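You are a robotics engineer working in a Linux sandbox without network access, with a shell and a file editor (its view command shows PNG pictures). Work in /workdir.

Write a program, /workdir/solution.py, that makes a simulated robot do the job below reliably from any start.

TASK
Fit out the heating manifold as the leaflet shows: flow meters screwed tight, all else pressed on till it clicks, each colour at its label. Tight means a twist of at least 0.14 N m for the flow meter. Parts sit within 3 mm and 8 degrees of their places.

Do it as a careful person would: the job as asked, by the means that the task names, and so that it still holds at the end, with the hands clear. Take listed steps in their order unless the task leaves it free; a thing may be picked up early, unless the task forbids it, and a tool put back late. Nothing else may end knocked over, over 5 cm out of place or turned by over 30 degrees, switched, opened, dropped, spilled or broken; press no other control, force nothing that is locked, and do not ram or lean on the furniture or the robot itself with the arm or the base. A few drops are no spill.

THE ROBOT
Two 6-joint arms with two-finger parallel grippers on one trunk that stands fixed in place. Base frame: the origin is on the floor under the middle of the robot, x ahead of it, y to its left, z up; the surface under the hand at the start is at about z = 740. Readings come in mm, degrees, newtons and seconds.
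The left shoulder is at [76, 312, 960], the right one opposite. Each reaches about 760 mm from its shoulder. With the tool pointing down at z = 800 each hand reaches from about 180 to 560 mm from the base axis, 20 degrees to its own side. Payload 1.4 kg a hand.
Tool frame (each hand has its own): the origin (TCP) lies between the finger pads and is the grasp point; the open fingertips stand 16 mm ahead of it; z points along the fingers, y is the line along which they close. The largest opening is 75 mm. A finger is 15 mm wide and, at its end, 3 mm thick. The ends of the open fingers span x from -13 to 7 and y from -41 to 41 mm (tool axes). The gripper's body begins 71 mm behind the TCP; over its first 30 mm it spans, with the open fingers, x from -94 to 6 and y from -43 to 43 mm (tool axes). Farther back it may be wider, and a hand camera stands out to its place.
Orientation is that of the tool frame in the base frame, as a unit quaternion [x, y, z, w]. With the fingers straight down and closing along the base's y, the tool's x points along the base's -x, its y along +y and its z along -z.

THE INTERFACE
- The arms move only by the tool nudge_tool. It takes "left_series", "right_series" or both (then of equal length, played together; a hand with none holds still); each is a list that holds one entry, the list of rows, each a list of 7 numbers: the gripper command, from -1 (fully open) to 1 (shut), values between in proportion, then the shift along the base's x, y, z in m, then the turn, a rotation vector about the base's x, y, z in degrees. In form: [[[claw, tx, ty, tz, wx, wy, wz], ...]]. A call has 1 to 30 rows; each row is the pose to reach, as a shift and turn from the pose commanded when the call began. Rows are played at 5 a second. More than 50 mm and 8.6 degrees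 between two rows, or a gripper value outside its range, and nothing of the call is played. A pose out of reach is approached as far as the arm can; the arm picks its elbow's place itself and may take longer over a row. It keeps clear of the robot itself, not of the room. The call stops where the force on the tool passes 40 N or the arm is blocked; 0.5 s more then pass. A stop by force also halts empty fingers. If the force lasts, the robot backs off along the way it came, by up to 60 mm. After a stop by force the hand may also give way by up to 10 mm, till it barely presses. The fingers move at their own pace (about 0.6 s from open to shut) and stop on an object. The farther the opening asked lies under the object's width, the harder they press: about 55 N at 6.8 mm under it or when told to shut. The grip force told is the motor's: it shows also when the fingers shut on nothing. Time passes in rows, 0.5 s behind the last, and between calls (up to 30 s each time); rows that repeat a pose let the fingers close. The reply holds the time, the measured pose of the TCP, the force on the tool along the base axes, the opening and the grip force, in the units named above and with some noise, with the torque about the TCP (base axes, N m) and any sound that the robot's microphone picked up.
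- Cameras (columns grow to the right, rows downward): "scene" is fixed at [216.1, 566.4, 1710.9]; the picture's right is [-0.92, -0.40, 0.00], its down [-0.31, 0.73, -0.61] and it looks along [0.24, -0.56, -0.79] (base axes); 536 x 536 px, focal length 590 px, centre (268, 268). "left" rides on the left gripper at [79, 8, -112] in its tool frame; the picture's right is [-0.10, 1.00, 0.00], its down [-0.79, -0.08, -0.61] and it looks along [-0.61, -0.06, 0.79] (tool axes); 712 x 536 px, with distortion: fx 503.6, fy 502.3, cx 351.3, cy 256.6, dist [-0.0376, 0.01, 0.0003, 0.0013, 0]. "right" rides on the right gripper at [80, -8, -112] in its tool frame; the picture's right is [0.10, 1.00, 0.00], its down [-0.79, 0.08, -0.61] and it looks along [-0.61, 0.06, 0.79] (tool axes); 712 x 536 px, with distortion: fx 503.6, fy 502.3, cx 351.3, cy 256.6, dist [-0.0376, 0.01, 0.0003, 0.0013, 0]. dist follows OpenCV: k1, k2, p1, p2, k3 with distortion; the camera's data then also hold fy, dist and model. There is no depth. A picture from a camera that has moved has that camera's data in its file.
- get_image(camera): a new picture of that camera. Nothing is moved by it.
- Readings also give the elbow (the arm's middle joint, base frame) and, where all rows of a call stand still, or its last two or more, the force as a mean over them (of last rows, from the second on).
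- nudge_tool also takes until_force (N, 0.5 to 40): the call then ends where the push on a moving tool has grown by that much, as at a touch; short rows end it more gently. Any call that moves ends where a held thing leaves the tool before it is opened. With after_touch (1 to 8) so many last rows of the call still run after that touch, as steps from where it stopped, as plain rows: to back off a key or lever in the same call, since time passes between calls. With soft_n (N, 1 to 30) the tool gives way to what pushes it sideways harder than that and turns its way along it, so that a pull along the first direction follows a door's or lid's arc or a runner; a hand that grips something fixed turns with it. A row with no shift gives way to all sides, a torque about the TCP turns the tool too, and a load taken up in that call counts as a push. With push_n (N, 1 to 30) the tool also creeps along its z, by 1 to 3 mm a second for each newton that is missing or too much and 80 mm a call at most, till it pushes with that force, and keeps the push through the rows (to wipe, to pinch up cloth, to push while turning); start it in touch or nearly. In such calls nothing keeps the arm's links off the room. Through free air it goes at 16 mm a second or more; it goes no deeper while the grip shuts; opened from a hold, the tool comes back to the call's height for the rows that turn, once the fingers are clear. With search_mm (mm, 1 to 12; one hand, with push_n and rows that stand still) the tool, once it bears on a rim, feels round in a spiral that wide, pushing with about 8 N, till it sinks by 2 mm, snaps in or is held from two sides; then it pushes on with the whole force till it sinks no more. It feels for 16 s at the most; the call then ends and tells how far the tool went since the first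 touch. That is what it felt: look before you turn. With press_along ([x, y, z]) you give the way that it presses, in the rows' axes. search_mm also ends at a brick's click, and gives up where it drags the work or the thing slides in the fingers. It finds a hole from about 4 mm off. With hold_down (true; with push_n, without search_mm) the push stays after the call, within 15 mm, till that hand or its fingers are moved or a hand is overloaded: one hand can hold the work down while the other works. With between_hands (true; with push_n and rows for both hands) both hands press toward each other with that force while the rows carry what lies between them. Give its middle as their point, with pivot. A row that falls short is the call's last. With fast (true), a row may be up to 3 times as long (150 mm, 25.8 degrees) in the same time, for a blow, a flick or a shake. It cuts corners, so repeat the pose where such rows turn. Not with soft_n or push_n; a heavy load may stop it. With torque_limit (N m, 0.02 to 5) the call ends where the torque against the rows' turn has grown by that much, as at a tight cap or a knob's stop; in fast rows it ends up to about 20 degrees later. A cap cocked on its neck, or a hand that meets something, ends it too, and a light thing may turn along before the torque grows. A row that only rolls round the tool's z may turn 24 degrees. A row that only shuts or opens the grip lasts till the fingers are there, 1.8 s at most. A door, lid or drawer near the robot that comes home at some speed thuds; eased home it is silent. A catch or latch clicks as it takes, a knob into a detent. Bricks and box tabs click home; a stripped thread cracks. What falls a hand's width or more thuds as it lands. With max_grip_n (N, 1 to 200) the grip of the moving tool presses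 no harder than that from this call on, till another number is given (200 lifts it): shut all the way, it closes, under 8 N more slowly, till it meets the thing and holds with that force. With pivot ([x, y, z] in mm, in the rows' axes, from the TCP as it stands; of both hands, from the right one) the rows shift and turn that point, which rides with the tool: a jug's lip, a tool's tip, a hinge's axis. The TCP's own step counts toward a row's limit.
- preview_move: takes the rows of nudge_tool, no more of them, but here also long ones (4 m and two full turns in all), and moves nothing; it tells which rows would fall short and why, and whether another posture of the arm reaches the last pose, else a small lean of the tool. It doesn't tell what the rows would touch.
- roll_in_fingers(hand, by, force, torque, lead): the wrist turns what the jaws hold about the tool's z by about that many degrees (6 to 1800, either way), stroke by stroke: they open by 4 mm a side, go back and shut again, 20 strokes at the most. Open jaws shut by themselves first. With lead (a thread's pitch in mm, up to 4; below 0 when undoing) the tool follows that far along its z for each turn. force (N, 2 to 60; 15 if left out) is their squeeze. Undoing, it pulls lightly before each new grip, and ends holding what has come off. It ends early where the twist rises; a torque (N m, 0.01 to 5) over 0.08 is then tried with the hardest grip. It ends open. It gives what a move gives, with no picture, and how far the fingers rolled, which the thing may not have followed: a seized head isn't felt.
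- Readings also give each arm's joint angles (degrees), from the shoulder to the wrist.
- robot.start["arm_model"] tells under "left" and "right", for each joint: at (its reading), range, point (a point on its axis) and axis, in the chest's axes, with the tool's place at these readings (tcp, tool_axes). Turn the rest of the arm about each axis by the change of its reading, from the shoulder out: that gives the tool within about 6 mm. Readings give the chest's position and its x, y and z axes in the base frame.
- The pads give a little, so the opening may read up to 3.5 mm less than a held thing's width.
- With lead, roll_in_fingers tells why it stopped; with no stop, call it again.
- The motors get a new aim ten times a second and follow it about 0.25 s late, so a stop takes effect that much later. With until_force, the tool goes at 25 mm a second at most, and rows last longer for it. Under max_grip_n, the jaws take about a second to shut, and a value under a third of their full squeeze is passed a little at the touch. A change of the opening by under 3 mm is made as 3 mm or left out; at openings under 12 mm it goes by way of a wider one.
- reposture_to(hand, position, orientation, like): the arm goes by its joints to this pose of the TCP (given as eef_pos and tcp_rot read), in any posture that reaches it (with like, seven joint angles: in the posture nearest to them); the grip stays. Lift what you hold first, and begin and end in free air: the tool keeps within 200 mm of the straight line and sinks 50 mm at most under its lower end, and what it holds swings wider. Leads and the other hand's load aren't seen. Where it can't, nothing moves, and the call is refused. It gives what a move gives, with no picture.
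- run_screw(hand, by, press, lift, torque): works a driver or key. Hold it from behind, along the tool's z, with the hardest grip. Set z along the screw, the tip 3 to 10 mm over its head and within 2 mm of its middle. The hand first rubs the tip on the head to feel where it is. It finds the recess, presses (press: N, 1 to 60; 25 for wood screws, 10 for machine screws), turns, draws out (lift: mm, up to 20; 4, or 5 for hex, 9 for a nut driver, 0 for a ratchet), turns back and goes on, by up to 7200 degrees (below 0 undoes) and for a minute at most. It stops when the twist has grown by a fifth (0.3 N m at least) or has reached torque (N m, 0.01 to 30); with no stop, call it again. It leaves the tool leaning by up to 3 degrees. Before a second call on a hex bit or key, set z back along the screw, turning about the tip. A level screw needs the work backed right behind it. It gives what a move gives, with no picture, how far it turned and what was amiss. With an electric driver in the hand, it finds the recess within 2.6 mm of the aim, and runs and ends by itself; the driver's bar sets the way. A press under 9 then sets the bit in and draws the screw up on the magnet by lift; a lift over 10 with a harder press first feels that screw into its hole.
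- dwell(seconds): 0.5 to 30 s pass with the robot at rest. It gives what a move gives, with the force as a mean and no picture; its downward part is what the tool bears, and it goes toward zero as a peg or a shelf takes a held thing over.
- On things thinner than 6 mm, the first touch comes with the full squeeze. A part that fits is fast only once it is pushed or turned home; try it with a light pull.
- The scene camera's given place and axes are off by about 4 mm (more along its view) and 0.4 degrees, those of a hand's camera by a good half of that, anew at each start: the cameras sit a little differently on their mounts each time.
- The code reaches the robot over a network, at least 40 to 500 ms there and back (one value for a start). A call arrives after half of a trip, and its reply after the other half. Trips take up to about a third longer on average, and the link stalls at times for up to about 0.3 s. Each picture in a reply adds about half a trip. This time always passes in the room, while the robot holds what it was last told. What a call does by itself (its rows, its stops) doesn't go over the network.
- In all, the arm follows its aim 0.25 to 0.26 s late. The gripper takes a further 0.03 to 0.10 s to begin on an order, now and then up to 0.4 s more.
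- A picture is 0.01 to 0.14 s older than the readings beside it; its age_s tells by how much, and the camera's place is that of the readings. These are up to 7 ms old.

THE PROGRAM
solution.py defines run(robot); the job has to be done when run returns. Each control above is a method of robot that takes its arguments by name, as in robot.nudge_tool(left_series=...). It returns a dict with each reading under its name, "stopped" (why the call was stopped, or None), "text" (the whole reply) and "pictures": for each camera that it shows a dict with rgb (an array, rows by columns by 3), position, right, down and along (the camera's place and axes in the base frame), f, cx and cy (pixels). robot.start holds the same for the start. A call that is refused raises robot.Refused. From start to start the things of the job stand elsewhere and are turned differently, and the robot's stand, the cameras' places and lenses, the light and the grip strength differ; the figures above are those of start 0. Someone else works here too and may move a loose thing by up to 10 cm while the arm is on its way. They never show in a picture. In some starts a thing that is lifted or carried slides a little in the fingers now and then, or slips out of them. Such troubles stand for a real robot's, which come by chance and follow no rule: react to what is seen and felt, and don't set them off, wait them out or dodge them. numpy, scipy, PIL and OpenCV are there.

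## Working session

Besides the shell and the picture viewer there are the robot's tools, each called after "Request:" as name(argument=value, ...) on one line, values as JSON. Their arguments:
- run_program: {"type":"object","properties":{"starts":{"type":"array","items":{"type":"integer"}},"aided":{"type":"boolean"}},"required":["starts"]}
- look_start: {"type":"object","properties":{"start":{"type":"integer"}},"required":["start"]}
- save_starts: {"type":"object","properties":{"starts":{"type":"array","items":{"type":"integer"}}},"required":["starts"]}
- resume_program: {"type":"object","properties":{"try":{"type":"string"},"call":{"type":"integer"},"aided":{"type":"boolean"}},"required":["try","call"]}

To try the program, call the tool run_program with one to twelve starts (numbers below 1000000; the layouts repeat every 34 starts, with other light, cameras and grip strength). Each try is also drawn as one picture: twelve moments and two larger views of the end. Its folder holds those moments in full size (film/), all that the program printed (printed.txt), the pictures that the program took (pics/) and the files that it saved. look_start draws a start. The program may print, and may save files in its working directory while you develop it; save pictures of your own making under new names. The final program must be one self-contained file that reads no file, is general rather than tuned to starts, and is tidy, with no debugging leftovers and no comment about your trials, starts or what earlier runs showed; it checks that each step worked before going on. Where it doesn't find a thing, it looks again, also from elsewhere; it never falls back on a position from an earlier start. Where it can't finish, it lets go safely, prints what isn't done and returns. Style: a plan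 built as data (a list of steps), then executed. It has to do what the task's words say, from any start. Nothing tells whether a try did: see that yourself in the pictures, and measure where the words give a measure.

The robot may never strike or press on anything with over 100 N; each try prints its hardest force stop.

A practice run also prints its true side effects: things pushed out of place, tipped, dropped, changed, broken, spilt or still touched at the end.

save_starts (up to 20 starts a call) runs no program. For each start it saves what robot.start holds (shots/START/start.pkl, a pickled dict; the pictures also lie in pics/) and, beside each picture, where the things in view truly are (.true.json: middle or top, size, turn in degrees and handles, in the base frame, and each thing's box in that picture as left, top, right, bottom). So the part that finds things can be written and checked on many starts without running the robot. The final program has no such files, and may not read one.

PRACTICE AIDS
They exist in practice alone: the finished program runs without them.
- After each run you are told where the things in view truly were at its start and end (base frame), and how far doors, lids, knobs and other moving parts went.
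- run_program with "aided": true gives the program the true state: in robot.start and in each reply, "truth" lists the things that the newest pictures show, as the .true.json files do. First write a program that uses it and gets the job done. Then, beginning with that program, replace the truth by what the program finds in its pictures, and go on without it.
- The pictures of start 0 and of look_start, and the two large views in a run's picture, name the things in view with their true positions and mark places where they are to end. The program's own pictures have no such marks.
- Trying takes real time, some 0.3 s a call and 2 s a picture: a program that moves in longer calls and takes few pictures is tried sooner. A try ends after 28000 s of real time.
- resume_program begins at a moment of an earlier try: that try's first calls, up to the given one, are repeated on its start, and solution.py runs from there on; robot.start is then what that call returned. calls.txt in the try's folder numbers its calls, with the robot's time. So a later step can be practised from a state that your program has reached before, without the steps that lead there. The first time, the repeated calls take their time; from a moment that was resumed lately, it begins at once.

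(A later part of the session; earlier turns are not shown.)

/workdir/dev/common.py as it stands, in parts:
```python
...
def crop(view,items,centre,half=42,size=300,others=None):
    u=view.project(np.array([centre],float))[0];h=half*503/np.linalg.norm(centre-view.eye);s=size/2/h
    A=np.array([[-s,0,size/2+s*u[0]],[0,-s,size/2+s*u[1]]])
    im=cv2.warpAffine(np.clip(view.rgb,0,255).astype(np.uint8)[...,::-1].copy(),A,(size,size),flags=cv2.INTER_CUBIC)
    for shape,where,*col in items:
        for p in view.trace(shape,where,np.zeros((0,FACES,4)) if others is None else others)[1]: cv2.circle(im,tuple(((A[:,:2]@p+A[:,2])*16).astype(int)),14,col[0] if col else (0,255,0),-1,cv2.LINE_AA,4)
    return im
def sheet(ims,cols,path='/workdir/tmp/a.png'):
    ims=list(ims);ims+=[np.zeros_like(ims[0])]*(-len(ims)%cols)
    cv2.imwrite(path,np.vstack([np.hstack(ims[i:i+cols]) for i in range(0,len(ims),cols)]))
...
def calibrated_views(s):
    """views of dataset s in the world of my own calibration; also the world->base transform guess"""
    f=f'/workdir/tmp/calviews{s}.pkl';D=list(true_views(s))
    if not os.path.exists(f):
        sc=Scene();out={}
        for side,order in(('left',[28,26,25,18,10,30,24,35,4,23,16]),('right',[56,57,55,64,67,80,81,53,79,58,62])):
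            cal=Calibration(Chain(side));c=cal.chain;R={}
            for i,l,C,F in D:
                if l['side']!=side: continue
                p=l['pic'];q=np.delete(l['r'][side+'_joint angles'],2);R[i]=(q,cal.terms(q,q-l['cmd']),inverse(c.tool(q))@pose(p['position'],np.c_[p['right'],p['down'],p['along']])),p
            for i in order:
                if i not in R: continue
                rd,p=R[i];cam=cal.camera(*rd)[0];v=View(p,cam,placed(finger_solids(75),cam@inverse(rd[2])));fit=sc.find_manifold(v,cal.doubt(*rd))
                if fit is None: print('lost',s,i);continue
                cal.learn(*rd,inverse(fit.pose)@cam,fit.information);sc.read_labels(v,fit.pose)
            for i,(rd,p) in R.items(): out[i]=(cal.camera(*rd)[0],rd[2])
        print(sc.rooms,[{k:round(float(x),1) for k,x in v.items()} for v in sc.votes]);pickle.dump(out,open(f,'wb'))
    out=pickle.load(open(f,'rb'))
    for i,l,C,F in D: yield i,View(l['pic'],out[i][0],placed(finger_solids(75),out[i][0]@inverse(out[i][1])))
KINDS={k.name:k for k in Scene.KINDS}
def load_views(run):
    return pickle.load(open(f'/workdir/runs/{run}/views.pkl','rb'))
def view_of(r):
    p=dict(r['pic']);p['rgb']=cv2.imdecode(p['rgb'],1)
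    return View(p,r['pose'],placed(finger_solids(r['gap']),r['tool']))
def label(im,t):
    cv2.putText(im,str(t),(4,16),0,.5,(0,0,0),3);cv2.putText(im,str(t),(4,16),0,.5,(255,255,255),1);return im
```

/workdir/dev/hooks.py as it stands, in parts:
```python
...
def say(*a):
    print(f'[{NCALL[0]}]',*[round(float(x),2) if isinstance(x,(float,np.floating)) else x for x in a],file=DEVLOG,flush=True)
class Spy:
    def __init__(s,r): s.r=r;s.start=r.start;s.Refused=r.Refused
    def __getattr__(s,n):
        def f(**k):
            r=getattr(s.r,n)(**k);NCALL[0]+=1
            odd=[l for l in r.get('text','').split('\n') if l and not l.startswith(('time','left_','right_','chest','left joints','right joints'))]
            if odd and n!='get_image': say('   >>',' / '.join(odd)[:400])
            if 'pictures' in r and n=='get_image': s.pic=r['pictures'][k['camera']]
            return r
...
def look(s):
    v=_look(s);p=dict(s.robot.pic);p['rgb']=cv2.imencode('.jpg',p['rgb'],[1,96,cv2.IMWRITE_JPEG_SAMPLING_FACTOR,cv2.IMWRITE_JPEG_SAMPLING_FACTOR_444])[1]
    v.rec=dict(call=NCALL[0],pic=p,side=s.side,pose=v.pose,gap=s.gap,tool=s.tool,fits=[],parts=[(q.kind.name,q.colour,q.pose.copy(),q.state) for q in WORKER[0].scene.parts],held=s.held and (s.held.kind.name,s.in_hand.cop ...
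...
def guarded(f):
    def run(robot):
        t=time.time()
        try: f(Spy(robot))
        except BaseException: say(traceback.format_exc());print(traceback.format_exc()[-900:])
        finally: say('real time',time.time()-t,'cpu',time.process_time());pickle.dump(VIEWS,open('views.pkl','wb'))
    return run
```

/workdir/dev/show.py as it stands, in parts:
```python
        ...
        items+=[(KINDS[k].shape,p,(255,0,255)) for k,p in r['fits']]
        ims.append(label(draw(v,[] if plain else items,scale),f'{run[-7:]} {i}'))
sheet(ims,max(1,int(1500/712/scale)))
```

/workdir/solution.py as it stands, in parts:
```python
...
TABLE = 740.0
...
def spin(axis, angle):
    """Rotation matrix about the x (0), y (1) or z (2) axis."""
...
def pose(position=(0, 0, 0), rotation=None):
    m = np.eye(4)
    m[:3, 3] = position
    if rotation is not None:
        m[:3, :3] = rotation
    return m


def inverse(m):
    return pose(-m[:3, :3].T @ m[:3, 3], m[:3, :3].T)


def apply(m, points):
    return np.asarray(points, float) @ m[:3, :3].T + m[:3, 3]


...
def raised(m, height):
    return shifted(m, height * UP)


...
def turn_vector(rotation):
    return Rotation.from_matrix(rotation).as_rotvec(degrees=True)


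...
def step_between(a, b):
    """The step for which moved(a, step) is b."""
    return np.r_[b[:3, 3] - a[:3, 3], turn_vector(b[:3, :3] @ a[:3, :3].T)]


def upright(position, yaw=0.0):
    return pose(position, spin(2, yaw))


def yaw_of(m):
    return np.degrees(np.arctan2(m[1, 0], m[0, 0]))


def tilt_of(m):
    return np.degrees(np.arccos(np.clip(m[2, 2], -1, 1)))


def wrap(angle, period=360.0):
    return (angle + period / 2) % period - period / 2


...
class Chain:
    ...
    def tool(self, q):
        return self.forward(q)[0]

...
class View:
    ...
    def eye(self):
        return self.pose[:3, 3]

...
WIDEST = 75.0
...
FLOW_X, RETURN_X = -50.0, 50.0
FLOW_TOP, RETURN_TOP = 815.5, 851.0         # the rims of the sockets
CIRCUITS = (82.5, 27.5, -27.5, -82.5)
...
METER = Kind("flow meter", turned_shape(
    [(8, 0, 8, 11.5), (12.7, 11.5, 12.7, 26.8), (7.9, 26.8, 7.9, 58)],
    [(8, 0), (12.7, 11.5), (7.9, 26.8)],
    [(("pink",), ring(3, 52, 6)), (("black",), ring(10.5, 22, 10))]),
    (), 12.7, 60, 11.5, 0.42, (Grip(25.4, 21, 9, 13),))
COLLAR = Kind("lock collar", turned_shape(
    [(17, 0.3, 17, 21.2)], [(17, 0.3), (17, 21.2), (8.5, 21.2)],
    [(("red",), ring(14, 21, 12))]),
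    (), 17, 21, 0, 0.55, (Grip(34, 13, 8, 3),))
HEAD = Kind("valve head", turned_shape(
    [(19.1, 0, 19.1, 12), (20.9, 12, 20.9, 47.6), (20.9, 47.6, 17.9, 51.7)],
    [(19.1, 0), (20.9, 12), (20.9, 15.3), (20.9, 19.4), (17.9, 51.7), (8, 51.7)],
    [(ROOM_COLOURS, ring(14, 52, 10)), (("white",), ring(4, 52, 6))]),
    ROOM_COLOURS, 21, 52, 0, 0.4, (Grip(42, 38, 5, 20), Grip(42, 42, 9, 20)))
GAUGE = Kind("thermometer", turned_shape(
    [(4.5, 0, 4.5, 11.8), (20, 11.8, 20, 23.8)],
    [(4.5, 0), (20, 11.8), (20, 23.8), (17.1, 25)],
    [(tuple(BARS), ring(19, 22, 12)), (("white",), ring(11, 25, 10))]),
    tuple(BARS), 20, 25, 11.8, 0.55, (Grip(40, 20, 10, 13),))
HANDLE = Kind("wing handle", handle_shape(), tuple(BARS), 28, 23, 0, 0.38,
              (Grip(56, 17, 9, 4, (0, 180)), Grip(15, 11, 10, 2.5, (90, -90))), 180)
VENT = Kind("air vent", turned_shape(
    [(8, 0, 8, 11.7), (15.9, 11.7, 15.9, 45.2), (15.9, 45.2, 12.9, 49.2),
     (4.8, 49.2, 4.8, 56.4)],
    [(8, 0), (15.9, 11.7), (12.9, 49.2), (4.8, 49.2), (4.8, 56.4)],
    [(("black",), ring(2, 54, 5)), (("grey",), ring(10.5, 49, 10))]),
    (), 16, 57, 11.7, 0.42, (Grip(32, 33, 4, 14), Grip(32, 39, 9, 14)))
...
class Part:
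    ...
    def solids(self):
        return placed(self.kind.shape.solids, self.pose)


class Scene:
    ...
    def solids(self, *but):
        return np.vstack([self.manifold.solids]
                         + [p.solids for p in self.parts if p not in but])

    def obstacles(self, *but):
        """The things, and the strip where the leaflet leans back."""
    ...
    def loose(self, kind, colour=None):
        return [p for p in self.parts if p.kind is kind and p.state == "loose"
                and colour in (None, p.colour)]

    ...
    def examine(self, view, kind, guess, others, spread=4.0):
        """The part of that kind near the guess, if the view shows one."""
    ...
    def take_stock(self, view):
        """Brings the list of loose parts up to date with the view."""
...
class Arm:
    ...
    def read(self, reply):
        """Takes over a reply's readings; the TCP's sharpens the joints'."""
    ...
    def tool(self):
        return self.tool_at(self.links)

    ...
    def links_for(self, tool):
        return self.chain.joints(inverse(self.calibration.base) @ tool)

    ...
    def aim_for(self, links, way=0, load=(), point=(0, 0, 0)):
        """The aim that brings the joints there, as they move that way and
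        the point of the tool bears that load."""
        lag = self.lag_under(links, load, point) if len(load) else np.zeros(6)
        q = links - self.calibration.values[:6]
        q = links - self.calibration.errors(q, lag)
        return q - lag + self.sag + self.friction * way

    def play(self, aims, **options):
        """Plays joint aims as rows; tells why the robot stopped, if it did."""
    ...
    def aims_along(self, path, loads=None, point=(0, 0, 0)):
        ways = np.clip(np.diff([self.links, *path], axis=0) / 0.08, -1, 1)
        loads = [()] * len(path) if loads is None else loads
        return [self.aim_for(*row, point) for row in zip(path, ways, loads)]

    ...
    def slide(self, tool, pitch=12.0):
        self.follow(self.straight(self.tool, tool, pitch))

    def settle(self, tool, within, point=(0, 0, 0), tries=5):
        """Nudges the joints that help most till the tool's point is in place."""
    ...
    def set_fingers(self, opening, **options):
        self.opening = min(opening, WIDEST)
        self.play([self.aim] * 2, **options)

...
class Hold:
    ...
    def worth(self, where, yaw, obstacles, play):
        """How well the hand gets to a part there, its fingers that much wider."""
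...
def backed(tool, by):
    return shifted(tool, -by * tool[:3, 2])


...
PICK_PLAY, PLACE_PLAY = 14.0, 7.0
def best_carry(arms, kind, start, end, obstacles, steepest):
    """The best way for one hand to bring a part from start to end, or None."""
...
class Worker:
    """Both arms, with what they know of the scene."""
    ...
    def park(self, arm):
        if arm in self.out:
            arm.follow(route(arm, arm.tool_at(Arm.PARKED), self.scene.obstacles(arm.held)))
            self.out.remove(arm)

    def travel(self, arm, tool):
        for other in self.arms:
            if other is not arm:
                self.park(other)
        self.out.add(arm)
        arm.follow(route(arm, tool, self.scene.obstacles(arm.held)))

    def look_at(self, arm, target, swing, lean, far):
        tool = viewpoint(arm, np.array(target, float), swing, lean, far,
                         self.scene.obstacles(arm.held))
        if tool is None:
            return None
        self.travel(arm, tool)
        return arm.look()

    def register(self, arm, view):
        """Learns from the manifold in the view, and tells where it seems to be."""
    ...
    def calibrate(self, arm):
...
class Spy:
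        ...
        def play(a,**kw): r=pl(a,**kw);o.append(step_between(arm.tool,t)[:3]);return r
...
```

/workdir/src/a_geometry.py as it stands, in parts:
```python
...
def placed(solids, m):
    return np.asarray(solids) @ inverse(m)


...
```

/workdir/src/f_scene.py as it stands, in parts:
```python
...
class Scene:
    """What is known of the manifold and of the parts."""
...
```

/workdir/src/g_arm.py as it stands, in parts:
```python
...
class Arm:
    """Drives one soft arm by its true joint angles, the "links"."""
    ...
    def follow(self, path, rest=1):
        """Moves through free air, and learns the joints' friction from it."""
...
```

View /workdir/tmp/a.png

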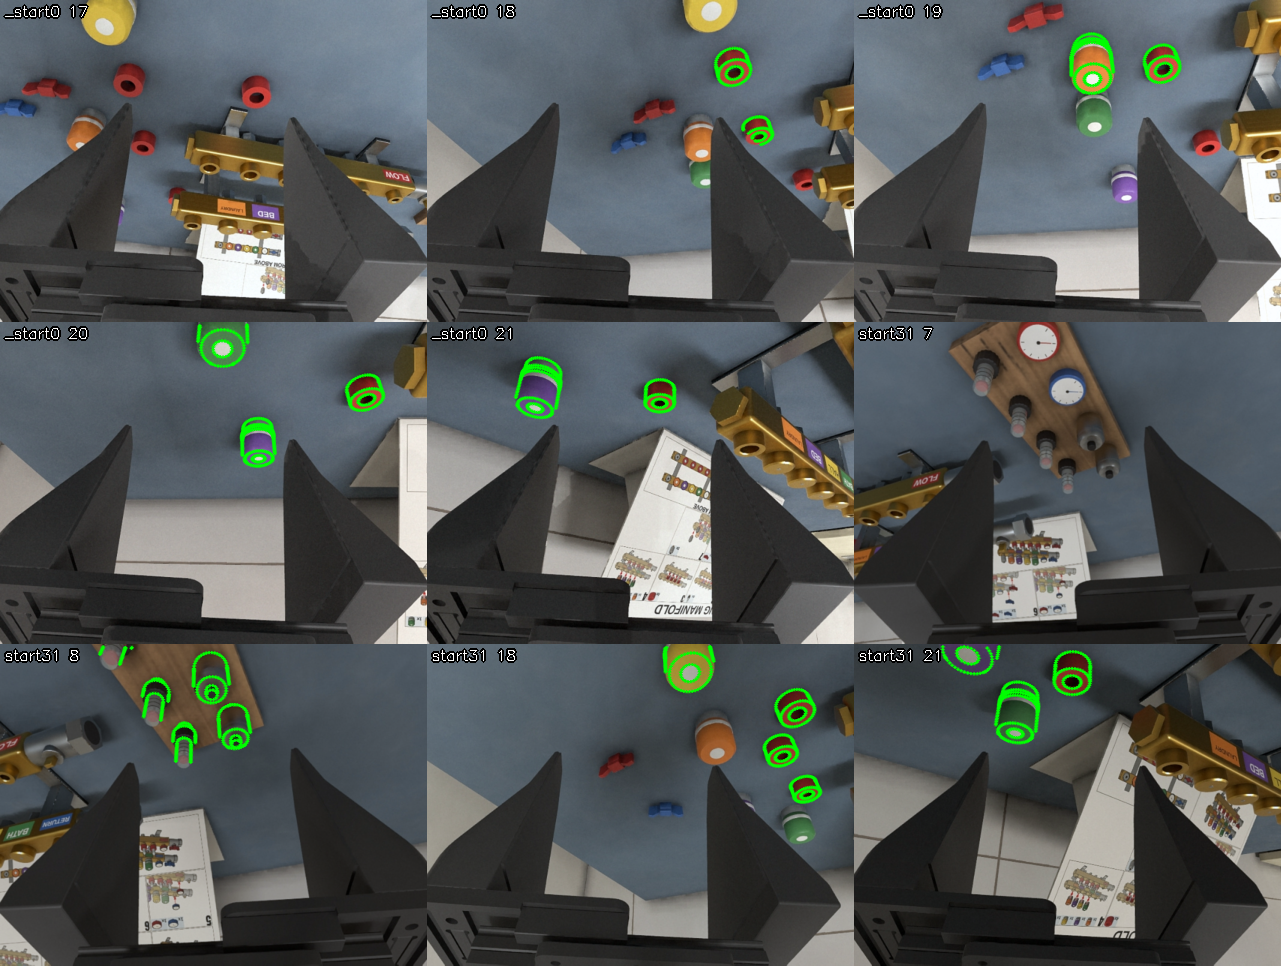

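```bash
cd /workdir && cat > mk.sh <<'E'
#!/bin/bash
cd /workdir
if [ $# -eq 0 ]; then cat src/*.py | grep -v '^ *say(' > solution.py; else cat src/*.py "${@/#/dev/}" > solution.py; fi
python -c "
import ast;ast.parse(open('solution.py').read())"; python -m pyflakes solution.py 2>/dev/null | grep -i undefined
E
cat > dev/skills0.py <<'E'

def setup(robot,sides=('left','right')):
    w=Worker(robot)
    for arm in w.arms:
        if arm is w.right and w.left.calibration.sights: arm.calibration.root[:3,3]=apply(w.left.calibration.base,arm.chain.root)
        if arm.side not in sides: continue
        w.calibrate(arm)
        for x,y,sw in ([(-170,360,0),(-80,380,0),(20,370,0)] if arm is w.left else [(-230,-170,0),(-220,-330,0),(-120,-370,0),(-20,-340,0),(110,-330,0),(110,-200,35)]):
            v=w.look_at(arm,(x,y,TABLE+20),sw,14,340)
            if v: w.scene.take_stock(v)
    for p in w.scene.parts: say(p,p.pose[:3,3],yaw_of(p.pose))
    return w
def ft(arm):
    r=arm.reply;s=arm.side
    return f"F {np.array(r.get(s+'_mean force',r[s+'_ft_force']))} T {(np.array(r[s+'_ft_torque'])*100).round().astype(int)} gap {arm.gap} grip {r[s+'_grip_force']}"
def tru(arm,name,near):
    T=[t for t in (getattr(arm.robot,'truth',None) or []) if t['name']==name]
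    if not T: return None
    t=min(T,key=lambda t:np.linalg.norm(np.array(t['centre'][:2])-apply(inverse(arm.calibration.base),near)[:2]));return {k:v for k,v in t.items() if k not in('name','box','size')}
TN={METER:'flow meter',COLLAR:'lock collar',HEAD:'valve head',GAUGE:'pipe thermometer',HANDLE:'wing handle',VENT:'air vent'}
def pick(w,part,hold,yaw):
    arm,kind=hold.arm,part.kind
    arm.opening=min(hold.grip.width+PICK_PLAY,WIDEST)
    w.travel(arm,backed(hold.tool(part.pose,yaw),60))
    for back in (25,0):
        v=arm.look();seen=w.scene.examine(v,kind,part.pose,w.scene.solids(part))
        say('view',len(VIEWS)-1,'pick',part,seen and step_between(part.pose,seen.pose),seen and seen.clearness)
        if seen:
            if hold.grip.turns: yaw+=wrap(yaw_of(seen.pose)-yaw_of(part.pose),180)
            part.pose=seen.pose;v.rec['fits'].append((kind.name,seen.pose))
        t=hold.tool(part.pose,yaw);arm.slide(backed(t,back),8)
    arm.settle(t,1.5);say('at',step_between(arm.tool,t),ft(arm))
    arm.set_fingers(0);arm.play([arm.aim]*2);say('shut',step_between(arm.tool,t),ft(arm))
    arm.held,part.state=part,'held';h=inverse(arm.tool)@part.pose;h[1,3]=0;arm.in_hand=h
    arm.slide(raised(t,40),8);say('lifted',ft(arm));inspect(w,arm,arm.look())
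def inspect(w,arm,v):
    kind=arm.held.kind;tool=arm.tool;guess=tool@arm.in_hand
    ax=spin(2,yaw_of(tool));free=np.kron(np.eye(2),ax)*(2.5,1.2,1.5,1.5,3,3*(kind is HANDLE))
    fit=v.fit(kind.shape,guess,free,w.scene.solids(arm.held),10,apply(guess,(0,0,kind.height/2)))
    say('view',len(VIEWS)-1,'held',np.kron(np.eye(2),ax.T)@step_between(guess,fit.pose),fit.support,fit.count,'tilt',tilt_of(fit.pose),tru(arm,TN[kind],guess[:3,3]));v.rec['fits'].append((kind.name,fit.pose))
    if fit.support>.3: arm.in_hand=inverse(tool)@fit.pose
def tool_for(arm,where,yaw):
    "tool pose that has the held part upright at where, with the tool's yaw"
    t=pose(where[:3,3])@inverse(arm.in_hand)
    return upright(where[:3,3],yaw-np.degrees(np.arctan2(-t[0,1],t[1,1])))@inverse(arm.in_hand)
def foot(arm,seat): 
    p=arm.tool@arm.in_hand;return np.r_[p[:3,3]-seat[:3,3],turn_vector(p[:3,:3]@spin(2,-yaw_of(p)))[:2]]
def hover(w,arm,mouth,yaw):
    w.travel(arm,tool_for(arm,raised(mouth,25),yaw));m=mouth
    for h in (12,3):
        v=arm.look();man=w.register(arm,v);inspect(w,arm,v)
        if man is not None: m=man@mouth
        say('mouth',m[:3,3]-mouth[:3,3]);t=tool_for(arm,raised(m,h),yaw);arm.slide(t,5)
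    arm.settle(t,1,arm.in_hand[:3,3]);say('hover',foot(arm,m),ft(arm))
    return m
def push(arm,tool,f0,f1,n=4,rest=2):
    links=arm.links_for(tool);way=np.sign(links-arm.links_for(raised(tool,2)));pt=arm.in_hand[:3,3]
    aims=[arm.aim_for(links,way*0.0,(0,0,f),pt) for f in np.linspace(f0,f1,n+1)[1:]]
    return arm.play(aims+aims[-1:]*rest)
E
python - <<'E'
s=open('/workdir/dev/hooks.py').read()
s=s.replace("            if 'pictures' in r and n=='get_image': s.pic=r['pictures'][k['camera']]","            if 'pictures' in r and n=='get_image': s.pic=r['pictures'][k['camera']];s.truth=r.get('truth')").replace("s.Refused=r.Refused","s.Refused=r.Refused;s.truth=None")
open('/workdir/dev/hooks.py','w').write(s)
E
cat > dev/exp4.py <<'E'

def main(robot):
    w=setup(robot,('left',));arm=w.left
    part=min(w.scene.loose(METER),key=lambda p:p.pose[0,3]);seat=pose((FLOW_X,CIRCUITS[0],FLOW_TOP-11.5))
    c=best_carry([arm],METER,part.pose,seat,w.scene.obstacles(part),40);say(c.hold.lean,c.pick_yaw,c.place_yaw,c.worth)
    pick(w,part,c.hold,c.pick_yaw)
    m=hover(w,arm,raised(seat,11.5),c.place_yaw);v=arm.look();inspect(w,arm,v)
    for d in (3,6,9,12):
        arm.slide(tool_for(arm,raised(m,-d),c.place_yaw),3);say('down',d,foot(arm,m),ft(arm))
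    inspect(w,arm,arm.look())
    for f in (4,8):
        z=foot(arm,m)[2];push(arm,tool_for(arm,raised(m,z-1),c.place_yaw),f-4,f);say('push',f,foot(arm,m),ft(arm))
    inspect(w,arm,arm.look())
    say([(y,round(float(c.hold.worth(seat,y,w.scene.obstacles(part),7)),1)) for y in range(-130,40,10)])
    yaw=c.place_yaw
    for k in range(5):
        z=foot(arm,m)[2];path=[arm.links_for(tool_for(arm,raised(m,z),yaw-a)) for a in (3,6,9)];yaw-=9
        if any(p is None for p in path): break
        aims=arm.aims_along(path,[(0,0,5)]*3,arm.in_hand[:3,3]);arm.play(aims+aims[-1:]);say('turn',yaw,yaw_of(arm.tool),foot(arm,m),ft(arm))
    inspect(w,arm,arm.look())
    push(arm,tool_for(arm,raised(m,z),yaw),5,0);arm.set_fingers(35);arm.held=None;part.state='seated';part.pose=seat
    arm.slide(raised(arm.tool,60));v=arm.look();say(tru(arm,'flow meter',seat[:3,3]));w.park(arm)
run=guarded(main)
E
./mk.sh hooks.py skills0.py exp4.py
```

```text
(no output)
```

Request:
run_program(starts=[0], aided=true)

```text
start 0: the program ran to its end; ended at 93 s after 60 calls; force stops 0; side effects: none; picture: runs/011_start0/film.png
truly, at the start (base frame, mm): flow meter middle [422.0, 259.0, 777.0], turned -80.0 degrees; flow meter middle [483.0, 270.0, 777.0], turned -80.0 degrees; flow meter middle [544.0, 280.0, 777.0], turned -80.0 degrees; flow meter middle [606.0, 291.0, 777.0], turned -80.0 degrees; lock collar middle [400.0, -180.0, 750.0], turned -90.0 degrees; lock collar middle [424.0, -331.0, 750.0], turned -72.0 degrees; lock collar middle [683.0, -230.0, 750.0], turned -86.0 degrees; lock collar middle [538.0, -306.0, 750.0], turned -100.0 degrees; valve head middle [583.0, -385.0, 766.0], turned -91.0 degrees; valve head middle [334.0, -349.0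, 766.0], turned -51.0 degrees; valve head middle [752.0, -348.0, 766.0], turned -75.0 degrees; valve head middle [515.0, -382.0, 766.0], turned -92.0 degrees; pipe thermometer middle [412.0, 319.0, 759.0], turned -80.0 degrees; pipe thermometer middle [473.0, 329.0, 759.0], turned -80.0 degrees; wing handle middle [464.0, -430.0, 752.0], turned -82.0 degrees; wing handle middle [513.0, -481.0, 752.0], turned -79.0 degrees
truly, at the end (base frame, mm): flow meter middle [485.0, 5.0, 839.0], turned -156.0 degrees; flow meter middle [483.0, 270.0, 777.0], turned -80.0 degrees; flow meter middle [544.0, 280.0, 777.0], turned -80.0 degrees; flow meter middle [606.0, 291.0, 777.0], turned -80.0 degrees; lock collar middle [400.0, -180.0, 750.0], turned -90.0 degrees; lock collar middle [424.0, -331.0, 750.0], turned -72.0 degrees; lock collar middle [683.0, -230.0, 750.0], turned -86.0 degrees; lock collar middle [538.0, -306.0, 750.0], turned -100.0 degrees; valve head middle [583.0, -385.0, 766.0], turned -91.0 degrees; valve head middle [334.0, -349.0, 766.0], turned -51.0 degrees; valve head middle [752.0, -348.0, 766.0], turned -75.0 degrees; valve head middle [515.0, -382.0, 766.0], turned -92.0 degrees; pipe thermometer middle [473.0, 329.0, 759.0], turned -80.0 degrees; wing handle middle [464.0, -430.0, 752.0], turned -82.0 degrees; wing handle middle [513.0, -481.0, 752.0], turned -79.0 degrees; air vent middle [534.0, 340.0, 775.0], turned -80.0 degrees
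```

```bash
cd /workdir && sed -n '8,$p' runs/011_start0/dev.txt | cut -c1-330; cat > dev/zoom.py <<'E'
# python dev/zoom.py run:idx,idx ... [-n] [-h half] [-z size]: crops round the tool point
from common import *
ims=[];plain='-n' in sys.argv
opt=lambda k,d: float(sys.argv[sys.argv.index(k)+1]) if k in sys.argv else d
half=opt('-h',45);size=int(opt('-z',300))
for a in sys.argv[1:]:
    if ':' not in a: continue
    run,idx=a.split(':');V=load_views(run)
    for i in map(int,idx.split(',')):
        r=V[i];v=view_of(r);items=[(KINDS[k].shape,p,(255,0,255)) for k,p in r['fits']]
        c=apply(r['fits'][0][1],(0,0,KINDS[r['fits'][0][0]].height*.35)) if r['fits'] else apply(r['tool'],(0,0,opt('-a',25)))
        if r.get('manifold') is not None: items.append((Scene().manifold,r['manifold'],(0,255,0)))
        ims.append(label(crop(v,[] if plain else items,c,half,size,np.vstack([placed(s.solids,p) for s,p,_ in items]) if items else None),f'{run[-7:]} {i}'))
sheet(ims,min(len(ims),1500//size))
E
python dev/zoom.py 011_start0:10,11,12,13,14,15,16,17,18,19
```

```text
[21] red thermometer [-123.3  396.1  746.5] 0.0
[21] flow meter [-114.2  337.1  747.6] 0.0
[21] flow meter [-53.3 347.3 747.2] 0.0
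[21] air vent [ -0.9 416.5 746.6] 0.0
[21] flow meter [  8.1 357.5 747.3] 0.0
[21] air vent [ 60.5 426.8 746.0] 0.0
[21] flow meter [ 68.8 367.7 747.1] 0.0
[21] 14 -6.42 -35.28 -9.64
[23] view 10 pick flow meter [ 0.2 -0.5  0.6  0.0  0.0  0.0] 1.09
[25] view 11 pick flow meter [ 0.1  0.2 -0.3  0.0  0.0  0.0] 1.29
[26] at [ 0.7 -1.0  0.3 -0.0 -0.1 -0.1] F [-2.3  0.6  0.4] T [-1  2 -1] gap 38.8 grip 0.1
[28] shut [ 0.0 -0.8  0.5  0.1 -0.0 -0.1] F [-2.0  0.3  0.5] T [ 1  5 -5] gap 24.1 grip 54.8
[29] lifted F [-0.1  0.0 -2.0] T [ 0 -2 -4] gap 24.1 grip 54.8
[30] view 12 held [-0.6  0.1  0.3  0.8  2.1  0.0] 0.67 62 tilt 1.77 {'centre': [421.0, 260.0, 814.0], 'yaw': -81.0, 'tilt': 1, 'foot_top_z': [784.0, 844.0]}
[32] view 13 left manifold [-0.8  1.3 -0.1  0.1  0.0  0.2]
[32] view 13 held [ 1.2 -0.2  0.4 -0.1 -0.8 -0.0] 0.64 62 tilt 0.6 {'centre': [484.0, 1.0, 870.0], 'yaw': -110.0, 'tilt': 2, 'foot_top_z': [839.0, 901.0]}
[32] mouth [ 0.2 -1.2 -0.1]
[34] view 14 left manifold [-0.5  0.1  0.1  0.1 -0.0 -0.0]
[34] view 14 held [-1.2 -0.4 -0.1 -0.7  1.7 -0.0] 0.68 62 tilt 1.08 {'centre': [485.0, 3.0, 847.0], 'yaw': -110.0, 'tilt': 2, 'foot_top_z': [816.0, 878.0]}
[34] mouth [ 0.3  0.0 -0.1]
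[40] hover [-0.5  1.0 -2.0  0.2  0.6] F [ 0.8 -0.8  4.2] T [ 0 -5  5] gap 24.1 grip 54.7
[41] view 15 held [ 1.0  0.3 -1.4  0.1 -0.2 -0.0] 0.69 52 tilt 0.89 {'centre': [485.0, 5.0, 839.0], 'yaw': -110.0, 'tilt': 0, 'foot_top_z': [809.0, 870.0]}
[42] down 3 [-2.3  1.3 -3.6  0.3  0.8] F [ 2.8 -3.3 -0.5] T [ 9 14  7] gap 24.1 grip 55.5
[43] down 6 [-1.9  1.5 -3.4  0.1  0.5] F [ 2.7 -1.4 -0.4] T [ 5 13 -1] gap 24.1 grip 54.9
[44] down 9 [-2.0  0.8 -3.8 -0.0  0.4] F [ 1.6 -0.6  6.5] T [-2 19  2] gap 24.1 grip 54.5
[45] down 12 [-2.5  0.2 -3.9 -0.1  0.3] F [ 2.1 -1.4 11.1] T [-7 29  5] gap 24.1 grip 55.4
[46] view 16 held [-0.4 -0.0 -0.4 -0.1 -0.7 -0.0] 0.67 52 tilt 0.92 {'centre': [485.0, 5.0, 839.0], 'yaw': -111.0, 'tilt': 0, 'foot_top_z': [809.0, 870.0]}
[47] push 4 [-1.1  1.1 -4.2 -0.1  0.3] F [ 0.8 -0.6  5.1] T [2 8 4] gap 24.1 grip 55.1
[48] push 8 [-1.7 -0.1 -4.4 -0.1  0.2] F [ 1.8 -1.5  9.9] T [ 2 18  0] gap 24.1 grip 55.5
[49] view 17 held [ 0.4  0.1 -0.1  0.1 -1.0  0.0] 0.68 52 tilt 1.21 {'centre': [485.0, 5.0, 839.0], 'yaw': -111.0, 'tilt': 0, 'foot_top_z': [809.0, 869.0]}
[49] [(-130, -inf), (-120, -inf), (-110, -inf), (-100, -9.7), (-90, -8.6), (-80, -7.9), (-70, -7.9), (-60, -7.2), (-50, -7.0), (-40, -6.6), (-30, -6.5), (-20, -7.2), (-10, -7.1), (0, -7.9), (10, -7.9), (20, -8.8), (30, -9.9)]
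[50] turn -44.28 136.11 [-2.0  0.3 -4.9 -0.2  0.5] F [-3.5  1.2  3.1] T [13  2  6] gap 24.1 grip 55.2
[51] turn -53.28 127.24 [-1.5  0.7 -5.0 -0.2  0.5] F [-4.0  2.1  4.3] T [12 -3  4] gap 24.1 grip 55.2
[52] turn -62.28 118.39 [-1.5  0.2 -5.0 -0.0  0.7] F [-1.9 -0.8  8.1] T [ 7 -6  7] gap 24.1 grip 54.6
[53] turn -71.28 109.42 [-0.5  1.4 -5.0 -0.3  0.5] F [-3.5  2.0  5.2] T [13 15  2] gap 24.1 grip 54.9
[54] turn -80.28 100.32 [-0.7  0.5 -4.9 -0.4  0.4] F [-0.9  0.8  7.8] T [ 7 19  7] gap 24.1 grip 55.0
[55] view 18 held [ 0.1 -0.2  0.2 -0.1 -0.4  0.0] 0.7 52 tilt 0.42 {'centre': [485.0, 5.0, 839.0], 'yaw': -156.0, 'tilt': 0, 'foot_top_z': [809.0, 869.0]}
[59] {'centre': [485.0, 5.0, 839.0], 'yaw': -156.0, 'tilt': 0, 'foot_top_z': [809.0, 869.0]}
[60] real time 92.13 cpu 5.49
```

View /workdir/tmp/a.png

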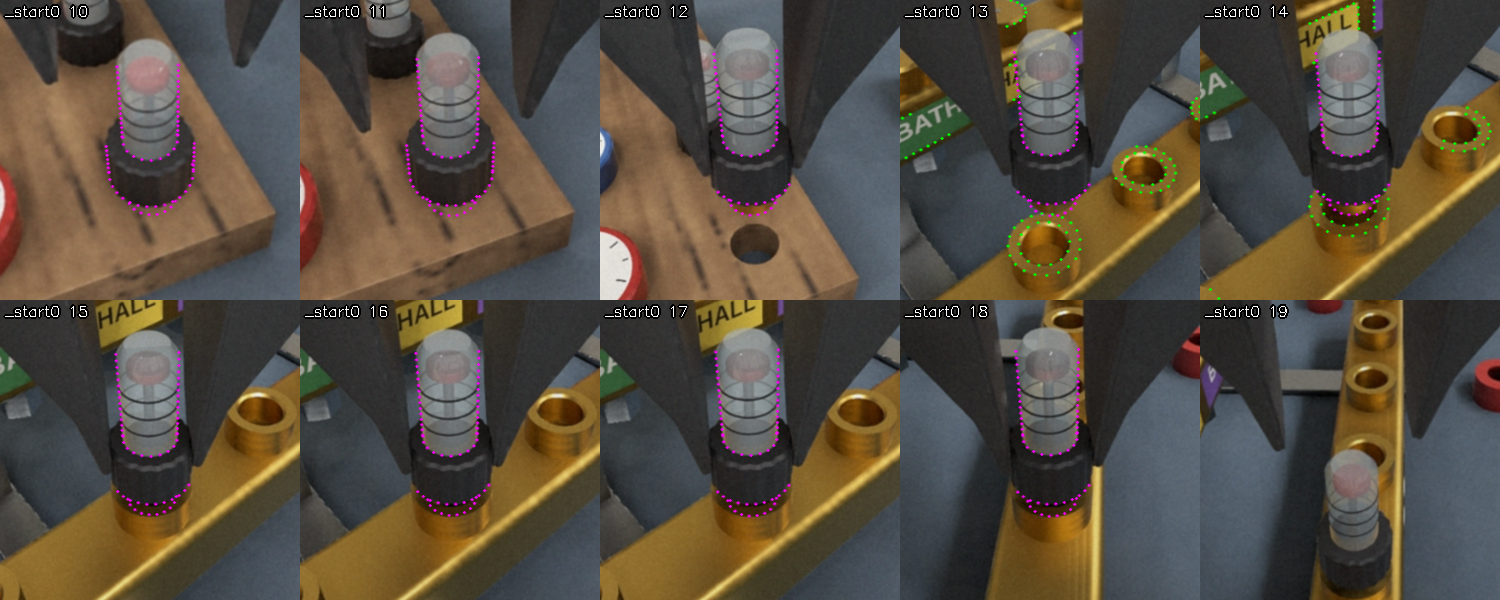

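```bash
cd /workdir && cat >> dev/hooks.py <<'E'
PLAYS=[];_play=Arm.play
def play(s,aims,**k):
    rec=dict(call=NCALL[0],side=s.side,q0=s.q.copy(),aim0=s.aim.copy(),aims=np.array(aims),links0=s.links,who=sys._getframe(1).f_code.co_name,held=bool(s.held),opts=k,path=np.array(sys._getframe(1).f_locals.get('path',[])),fr=s.friction.copy(),sag=s.sag.copy())
    r=_play(s,aims,**k);rec.update(q=s.q.copy(),links=s.links,stop=r,F=s.reply[s.side+'_ft_force'],T=s.reply[s.side+'_ft_torque'],time=s.reply['time']);PLAYS.append(rec);return r
Arm.play=play
E
sed -i "s/pickle.dump(VIEWS,open('views.pkl','wb'))/pickle.dump(VIEWS,open('views.pkl','wb'));pickle.dump(PLAYS,open('plays.pkl','wb'))/" dev/hooks.py
cat > dev/exp4.py <<'E'

def main(robot):
    w=setup(robot,('left',));arm=w.left
    part=min(w.scene.loose(METER),key=lambda p:p.pose[0,3]);seat=pose((FLOW_X,CIRCUITS[0],FLOW_TOP-11.5))
    c=best_carry([arm],METER,part.pose,seat,w.scene.obstacles(part),40);say(c.hold.lean,c.pick_yaw,c.place_yaw,c.worth)
    c.hold.lean=20
    pick(w,part,c.hold,c.pick_yaw)
    m=hover(w,arm,raised(seat,11.5),10);v=arm.look();inspect(w,arm,v)
    for d in (4,8):
        arm.slide(tool_for(arm,raised(m,-d),10),3);say('down',d,foot(arm,m),ft(arm))
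    yaw=10
    for stroke in range(9):
        for k in range(4):
            z=foot(arm,m)[2];path=[arm.links_for(tool_for(arm,raised(m,z),yaw-a)) for a in (5,10,15,20,25)];yaw-=25
            aims=arm.aims_along(path,[(0,0,4)]*5,arm.in_hand[:3,3]);st=arm.play(aims+aims[-1:],torque_limit=.3);say('turn',yaw,wrap(yaw_of(arm.tool)-180-yaw),foot(arm,m),ft(arm),st)
            if st: break
        inspect(w,arm,arm.look())
        if st: break
        z=foot(arm,m)[2];push(arm,tool_for(arm,raised(m,z),yaw),4,0,1,0);arm.set_fingers(36)
        arm.follow([arm.links_for(tool_for(arm,raised(m,z),y)) for y in np.arange(yaw+10,11,10)]);yaw=10;say('back',foot(arm,m));arm.set_fingers(0,max_grip_n=20);say('shut',foot(arm,m),ft(arm))
    arm.set_fingers(35);arm.held=None;part.state='seated';part.pose=seat
    arm.slide(raised(arm.tool,60));v=arm.look();say(tru(arm,'flow meter',seat[:3,3]));w.park(arm)
run=guarded(main)
E
./mk.sh hooks.py skills0.py exp4.py
```

```text
(no output)
```

Request:
run_program(starts=[0], aided=true)

```text
start 0: the program ran to its end; ended at 234 s after 130 calls; force stops 0; side effects: none; picture: runs/012_start0/film.png
truly, at the start (base frame, mm): flow meter middle [422.0, 259.0, 777.0], turned -80.0 degrees; flow meter middle [483.0, 270.0, 777.0], turned -80.0 degrees; flow meter middle [544.0, 280.0, 777.0], turned -80.0 degrees; flow meter middle [606.0, 291.0, 777.0], turned -80.0 degrees; lock collar middle [400.0, -180.0, 750.0], turned -90.0 degrees; lock collar middle [424.0, -331.0, 750.0], turned -72.0 degrees; lock collar middle [683.0, -230.0, 750.0], turned -86.0 degrees; lock collar middle [538.0, -306.0, 750.0], turned -100.0 degrees; valve head middle [583.0, -385.0, 766.0], turned -91.0 degrees; valve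 head middle [334.0, -349.0, 766.0], turned -51.0 degrees; valve head middle [752.0, -348.0, 766.0], turned -75.0 degrees; valve head middle [515.0, -382.0, 766.0], turned -92.0 degrees; pipe thermometer middle [412.0, 319.0, 759.0], turned -80.0 degrees; pipe thermometer middle [473.0, 329.0, 759.0], turned -80.0 degrees; wing handle middle [464.0, -430.0, 752.0], turned -82.0 degrees; wing handle middle [513.0, -481.0, 752.0], turned -79.0 degrees
truly, at the end (base frame, mm): flow meter middle [485.0, 5.0, 835.0], turned 121.0 degrees; flow meter middle [483.0, 270.0, 777.0], turned -80.0 degrees; flow meter middle [544.0, 280.0, 777.0], turned -80.0 degrees; flow meter middle [606.0, 291.0, 777.0], turned -80.0 degrees; lock collar middle [400.0, -180.0, 750.0], turned -90.0 degrees; lock collar middle [424.0, -331.0, 750.0], turned -72.0 degrees; lock collar middle [683.0, -230.0, 750.0], turned -86.0 degrees; lock collar middle [538.0, -306.0, 750.0], turned -100.0 degrees; valve head middle [583.0, -385.0, 766.0], turned -91.0 degrees; valve head middle [334.0, -349.0, 766.0], turned -51.0 degrees; valve head middle [752.0, -348.0, 766.0], turned -75.0 degrees; valve head middle [515.0, -382.0, 766.0], turned -92.0 degrees; pipe thermometer middle [412.0, 319.0, 759.0], turned -80.0 degrees; pipe thermometer middle [473.0, 329.0, 759.0], turned -80.0 degrees; wing handle middle [464.0, -430.0, 752.0], turned -82.0 degrees; wing handle middle [513.0, -481.0, 752.0], turned -79.0 degrees
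```

```bash
cd /workdir && sed -n '15,$p' runs/012_start0/dev.txt | cut -c1-260
```

```text
[21] 14 -6.38 -35.3 -9.64
[23] view 10 pick flow meter [ 0.3 -0.9  0.3  0.0  0.0  0.0] 1.11
[25] view 11 pick flow meter None None
[28] at [ 0.6 -0.1 -0.7  0.2 -0.5  0.5] F [ 0.0  0.5 -0.4] T [-5 -3  1] gap 38.8 grip 0.0
[30] shut [ 1.4 -0.7 -0.3 -0.0 -0.8  0.6] F [-0.6 -0.0 -0.2] T [-5  1  1] gap 24.1 grip 54.4
[31] lifted F [ 0.2 -0.4 -1.4] T [-1  1  1] gap 24.1 grip 55.4
[32] view 12 held [-0.9 -0.1 -0.3  0.4  1.5 -0.0] 0.56 66 tilt 2.32 {'centre': [424.0, 259.0, 816.0], 'yaw': -80.0, 'tilt': 0, 'foot_top_z': [786.0, 846.0]}
[34] view 13 left manifold [-0.1  0.2 -0.1 -0.0  0.1 -0.0]
[34] view 13 held [ 0.4 -0.7  0.0 -0.7  0.3 -0.0] 0.59 66 tilt 0.72 {'centre': [483.0, 4.0, 873.0], 'yaw': -64.0, 'tilt': 1, 'foot_top_z': [843.0, 904.0]}
[34] mouth [ 0.2 -0.0 -0.0]
[36] view 14 left manifold [-0.4  0.3  0.3 -0.0  0.0  0.0]
[36] view 14 held [ 0.3  0.5  0.6 -0.0  0.1 -0.0] 0.61 65 tilt 0.24 {'centre': [485.0, 5.0, 855.0], 'yaw': -64.0, 'tilt': 2, 'foot_top_z': [825.0, 886.0]}
[36] mouth [ 0.3 -0.1 -0.2]
[42] hover [-0.1  1.1  2.1  0.2  0.1] F [-0.4  0.8 -0.8] T [-3  2 -2] gap 24.1 grip 55.0
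[43] view 15 held [ 0.3  0.1  0.4  0.2  0.1 -0.0] 0.72 65 tilt 0.11 {'centre': [486.0, 6.0, 845.0], 'yaw': -63.0, 'tilt': 2, 'foot_top_z': [815.0, 876.0]}
[44] down 4 [-0.8  0.1 -3.8 -0.1  0.1] F [-0.2 -0.1  4.0] T [ 8 -4  8] gap 24.1 grip 55.1
[45] down 8 [-0.9  0.1 -3.9 -0.1  0.1] F [-1.9  1.0  6.0] T [ 3  5 -6] gap 24.1 grip 54.8
[46] turn -15 0.47 [-0.8 -0.0 -3.7 -0.1  0.3] F [ 2.5 -1.4  3.7] T [-9 -7  3] gap 24.1 grip 55.2 None
[47] turn -40 0.69 [-0.9  0.0 -4.3 -0.1  0.5] F [-2.2  1.5  1.7] T [ -2 -10   4] gap 24.1 grip 54.5 None
[48] turn -65 0.56 [-0.7  0.0 -4.3 -0.0  0.4] F [-2.7  1.2  3.2] T [11 10  2] gap 24.1 grip 54.6 None
[49] turn -90 0.68 [-0.0  0.1 -4.4  0.1  0.3] F [-2.8  0.4  3.1] T [17 18  4] gap 24.1 grip 55.7 None
[50] view 16 held [ 0.8 -0.1 -0.2  0.0  0.0 -0.0] 0.7 52 tilt 0.35 {'centre': [485.0, 5.0, 839.0], 'yaw': -164.0, 'tilt': 0, 'foot_top_z': [809.0, 869.0]}
[53] back [ 2.4  1.0 -1.2  0.1 -0.4]
[54] shut [ 3.0  0.1 -1.3  0.0 -0.6] F [-1.5  1.5  0.1] T [-4  2 -2] gap 24.8 grip 16.2
[55] turn -15 0.93 [ 3.5 -1.4 -1.5 -0.4 -0.6] F [ 2.3 -1.5  5.2] T [ 0 -1  5] gap 24.8 grip 16.6 None
[56] turn -40 0.41 [ 2.5 -2.9 -1.8 -0.8 -0.4] F [-3.2  1.8  2.3] T [ 0 -5  5] gap 24.8 grip 16.3 None
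[57] turn -65 0.5 [ 1.3 -3.7 -2.2 -0.8 -0.1] F [-2.5  1.1  3.3] T [-5  6  3] gap 24.8 grip 16.4 None
[58] turn -90 0.62 [-0.0 -4.4 -2.3 -0.7  0.1] F [-3.7  1.4  3.6] T [ 1 20  9] gap 24.8 grip 16.2 None
[59] view 17 held [-0.1  0.1  1.2 -0.1 -0.5 -0.0] 0.46 54 tilt 0.19 {'centre': [485.0, 5.0, 838.0], 'yaw': 95.0, 'tilt': 0, 'foot_top_z': [808.0, 869.0]}
[62] back [ 1.5  1.0 -0.2 -0.1 -0.4]
[63] shut [ 1.0 -0.2 -0.2 -0.2 -0.2] F [-3.2  2.7  0.2] T [-22  -5  -5] gap 24.8 grip 16.6
[64] turn -15 0.4 [ 1.7 -1.1 -0.3 -0.4 -0.3] F [ 2.9 -1.7  4.9] T [-4 -3  3] gap 24.8 grip 16.4 None
[65] turn -40 0.39 [ 1.0 -1.8 -0.7 -0.5  0.1] F [-3.8  1.1  2.2] T [-6 -8  0] gap 24.8 grip 15.9 None
[66] turn -65 0.62 [ 0.7 -2.4 -0.8 -0.7 -0.0] F [-2.4  1.1  4.1] T [ 1 14  6] gap 24.8 grip 16.1 None
[67] turn -90 0.38 [-0.4 -2.5 -1.1 -0.2  0.4] F [-3.4  2.2  4.1] T [-1 -1  6] gap 24.8 grip 16.0 None
[68] view 18 held [ 0.7 -0.4  1.1 -0.1  0.2 -0.0] 0.39 66 tilt 0.51 {'centre': [485.0, 5.0, 838.0], 'yaw': -5.0, 'tilt': 0, 'foot_top_z': [808.0, 868.0]}
[71] back [ 1.2  1.0  0.7  0.1 -0.0]
[72] shut [ 1.1  0.3  0.9 -0.1  0.0] F [-2.6  2.2  0.1] T [-2  3 -3] gap 24.8 grip 16.5
[73] turn -15 0.6 [ 1.7 -0.7  1.1 -0.5 -0.5] F [ 2.2 -2.0  5.1] T [2 1 5] gap 24.8 grip 16.3 None
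[74] turn -40 0.62 [ 1.0 -1.4  0.1 -0.3  0.2] F [-3.0  2.4  3.1] T [-5 -2  3] gap 24.8 grip 15.8 None
[75] turn -65 0.76 [ 0.7 -2.1  0.2 -0.9  0.0] F [-1.9  1.3  3.4] T [ 0 12  6] gap 24.8 grip 15.9 None
[76] turn -90 0.5 [-0.1 -2.4  0.0 -0.4  0.2] F [-2.8  1.4  4.3] T [ 4 17 11] gap 24.8 grip 16.3 None
[77] view 19 held [ 0.6 -0.2  0.7 -0.2  0.0 -0.0] 0.38 66 tilt 0.42 {'centre': [485.0, 5.0, 837.0], 'yaw': -106.0, 'tilt': 0, 'foot_top_z': [807.0, 868.0]}
[80] back [ 0.9  1.5  1.2  0.1 -0.1]
[81] shut [ 0.9  0.5  1.2  0.0 -0.2] F [-2.0  1.8  0.2] T [-2 -1  0] gap 24.8 grip 16.9
[82] turn -15 0.36 [ 1.5 -0.4  0.9 -0.4 -0.4] F [ 1.8 -2.1  3.9] T [ 4 -5  6] gap 24.8 grip 16.6 None
[83] turn -40 0.84 [ 1.1 -1.2  0.6 -0.3  0.0] F [-3.3  1.9  3.6] T [-11   1   7] gap 24.8 grip 17.0 None
[84] turn -65 0.83 [ 1.1 -2.0  0.5 -0.8 -0.1] F [-2.1  2.4  4.0] T [-4 17  2] gap 24.8 grip 16.6 None
[85] turn -90 0.65 [ 0.8 -2.6  0.2 -0.5 -0.0] F [-2.9  1.9  3.1] T [ 4 14  6] gap 24.8 grip 15.8 None
[86] view 20 held [1.1 0.5 0.5 0.2 0.3 0.0] 0.38 67 tilt 0.83 {'centre': [485.0, 5.0, 837.0], 'yaw': 153.0, 'tilt': 0, 'foot_top_z': [807.0, 867.0]}
[89] back [ 0.8  1.3  0.6 -0.2 -0.2]
[90] shut [ 1.4 -0.1  1.1 -0.2 -0.2] F [-2.7  2.3 -0.3] T [-5 -2  0] gap 24.8 grip 15.9
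[91] turn -15 0.15 [ 2.0 -1.0  1.0 -0.5 -0.4] F [ 2.8 -3.1  4.4] T [8 6 5] gap 24.8 grip 16.5 None
[92] turn -40 0.58 [ 1.2 -1.6  0.4 -0.2  0.2] F [-2.9  2.7  3.5] T [-10  -5   5] gap 24.8 grip 16.6 None
[93] turn -65 0.75 [ 0.6 -2.5  0.3 -0.5  0.0] F [-2.6  2.1  4.7] T [-2 13  2] gap 24.8 grip 16.8 None
[94] turn -90 0.6 [ 0.1 -2.9  0.2 -0.4  0.1] F [-2.3  1.7  4.3] T [ 4 13  5] gap 24.8 grip 16.0 None
[95] view 21 held [ 2.9  0.2 -0.2  0.6 -0.9 -0.0] 0.41 71 tilt 0.8 {'centre': [485.0, 5.0, 836.0], 'yaw': 52.0, 'tilt': 0, 'foot_top_z': [806.0, 866.0]}
[98] back [0.0 1.0 0.1 0.1 0.1]
[99] shut [ 0.3 -0.6  0.2 -0.1 -0.1] F [-2.6  1.8  0.0] T [-4  0  0] gap 24.8 grip 16.3
[100] turn -15 0.46 [ 0.8 -1.1  0.0 -0.3 -0.3] F [ 3.1 -2.1  5.5] T [-1  6  8] gap 24.8 grip 16.5 None
[101] turn -40 0.44 [ 0.4 -1.3 -0.5 -0.5 -0.2] F [-2.1  1.0  1.2] T [-12   5   5] gap 24.8 grip 16.1 None
[102] turn -65 0.44 [-0.1 -1.7 -0.5 -0.3  0.2] F [-2.5  2.1  3.9] T [ 2 18  6] gap 24.8 grip 16.2 None
[103] turn -90 0.39 [-0.5 -1.9 -0.7 -0.2  0.4] F [-3.5  2.2  4.3] T [-1  3  3] gap 24.8 grip 16.4 None
[104] view 22 held [ 2.1 -0.3 -0.1  0.2 -1.0 -0.0] 0.48 65 tilt 1.03 {'centre': [485.0, 5.0, 836.0], 'yaw': -48.0, 'tilt': 0, 'foot_top_z': [806.0, 866.0]}
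[107] back [ 1.6 -0.1 -0.6 -0.3  0.1]
[108] shut [ 1.2  0.5 -1.0 -0.0  0.1] F [-2.4  2.2 -0.3] T [ 2  2 -1] gap 23.8 grip 16.7
[109] turn -15 0.42 [ 1.9 -0.5 -1.1 -0.4 -0.5] F [ 2.4 -2.9  5.7] T [11 11  7] gap 23.8 grip 16.6 None
[110] turn -40 0.76 [ 1.6 -1.8 -1.3 -0.6 -0.3] F [ 0.4 -0.1  4.3] T [-11   6   5] gap 23.8 grip 16.9 None
[111] turn -65 0.34 [ 1.0 -2.5 -1.8 -0.5  0.1] F [-3.2  2.5  3.2] T [ 1 17  7] gap 23.8 grip 16.2 None
[112] turn -90 0.56 [ 0.1 -3.0 -2.1 -0.6  0.2] F [-3.4  1.0  4.0] T [ 6 10  1] gap 23.8 grip 16.5 None
[113] view 23 held [ 3.1 -0.1  1.2 -0.5 -0.6  0.0] 0.51 71 tilt 0.28 {'centre': [485.0, 5.0, 835.0], 'yaw': -149.0, 'tilt': 0, 'foot_top_z': [805.0, 865.0]}
[116] back [ 1.8  0.4 -0.9 -0.0  0.1]
[117] shut [ 2.0  0.2 -1.0  0.1 -0.2] F [-0.5  0.5  0.5] T [0 5 0] gap 21.0 grip 16.4
[118] turn -15 0.49 [ 3.6 -1.2 -1.0 -0.4 -0.8] F [ 2.8 -1.7  4.7] T [-6  3  2] gap 19.9 grip 15.9 None
[119] turn -40 0.58 [ 2.8 -3.0 -1.4 -0.9 -0.6] F [-2.0  1.7  1.1] T [-9 -3  7] gap 19.9 grip 16.0 None
[120] turn -65 0.29 [ 1.9 -4.3 -1.4 -1.0 -0.5] F [-2.4  2.6  2.9] T [-4  7  1] gap 19.6 grip 16.5 None
[121] turn -90 -0.15 [ 0.2 -4.9 -1.4 -0.8 -0.2] F [-2.7  1.0  3.7] T [ 5 11  4] gap 19.6 grip 16.9 None
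[122] view 24 held [ 4.0  0.3  0.7  0.5  0.2 -0.0] 0.51 72 tilt 1.07 {'centre': [485.0, 5.0, 835.0], 'yaw': 116.0, 'tilt': 0, 'foot_top_z': [805.0, 865.0]}
[125] back [ 1.2  4.8 -1.0  0.3  0.0]
[126] shut [ 3.0  0.1 -0.3 -0.4 -0.6] F [-3.0  2.2 -0.3] T [ 0 -1 -2] gap 11.9 grip 19.5
[129] {'centre': [485.0, 5.0, 835.0], 'yaw': 121.0, 'tilt': 0, 'foot_top_z': [805.0, 865.0]}
[130] real time 225.62 cpu 7.07
```

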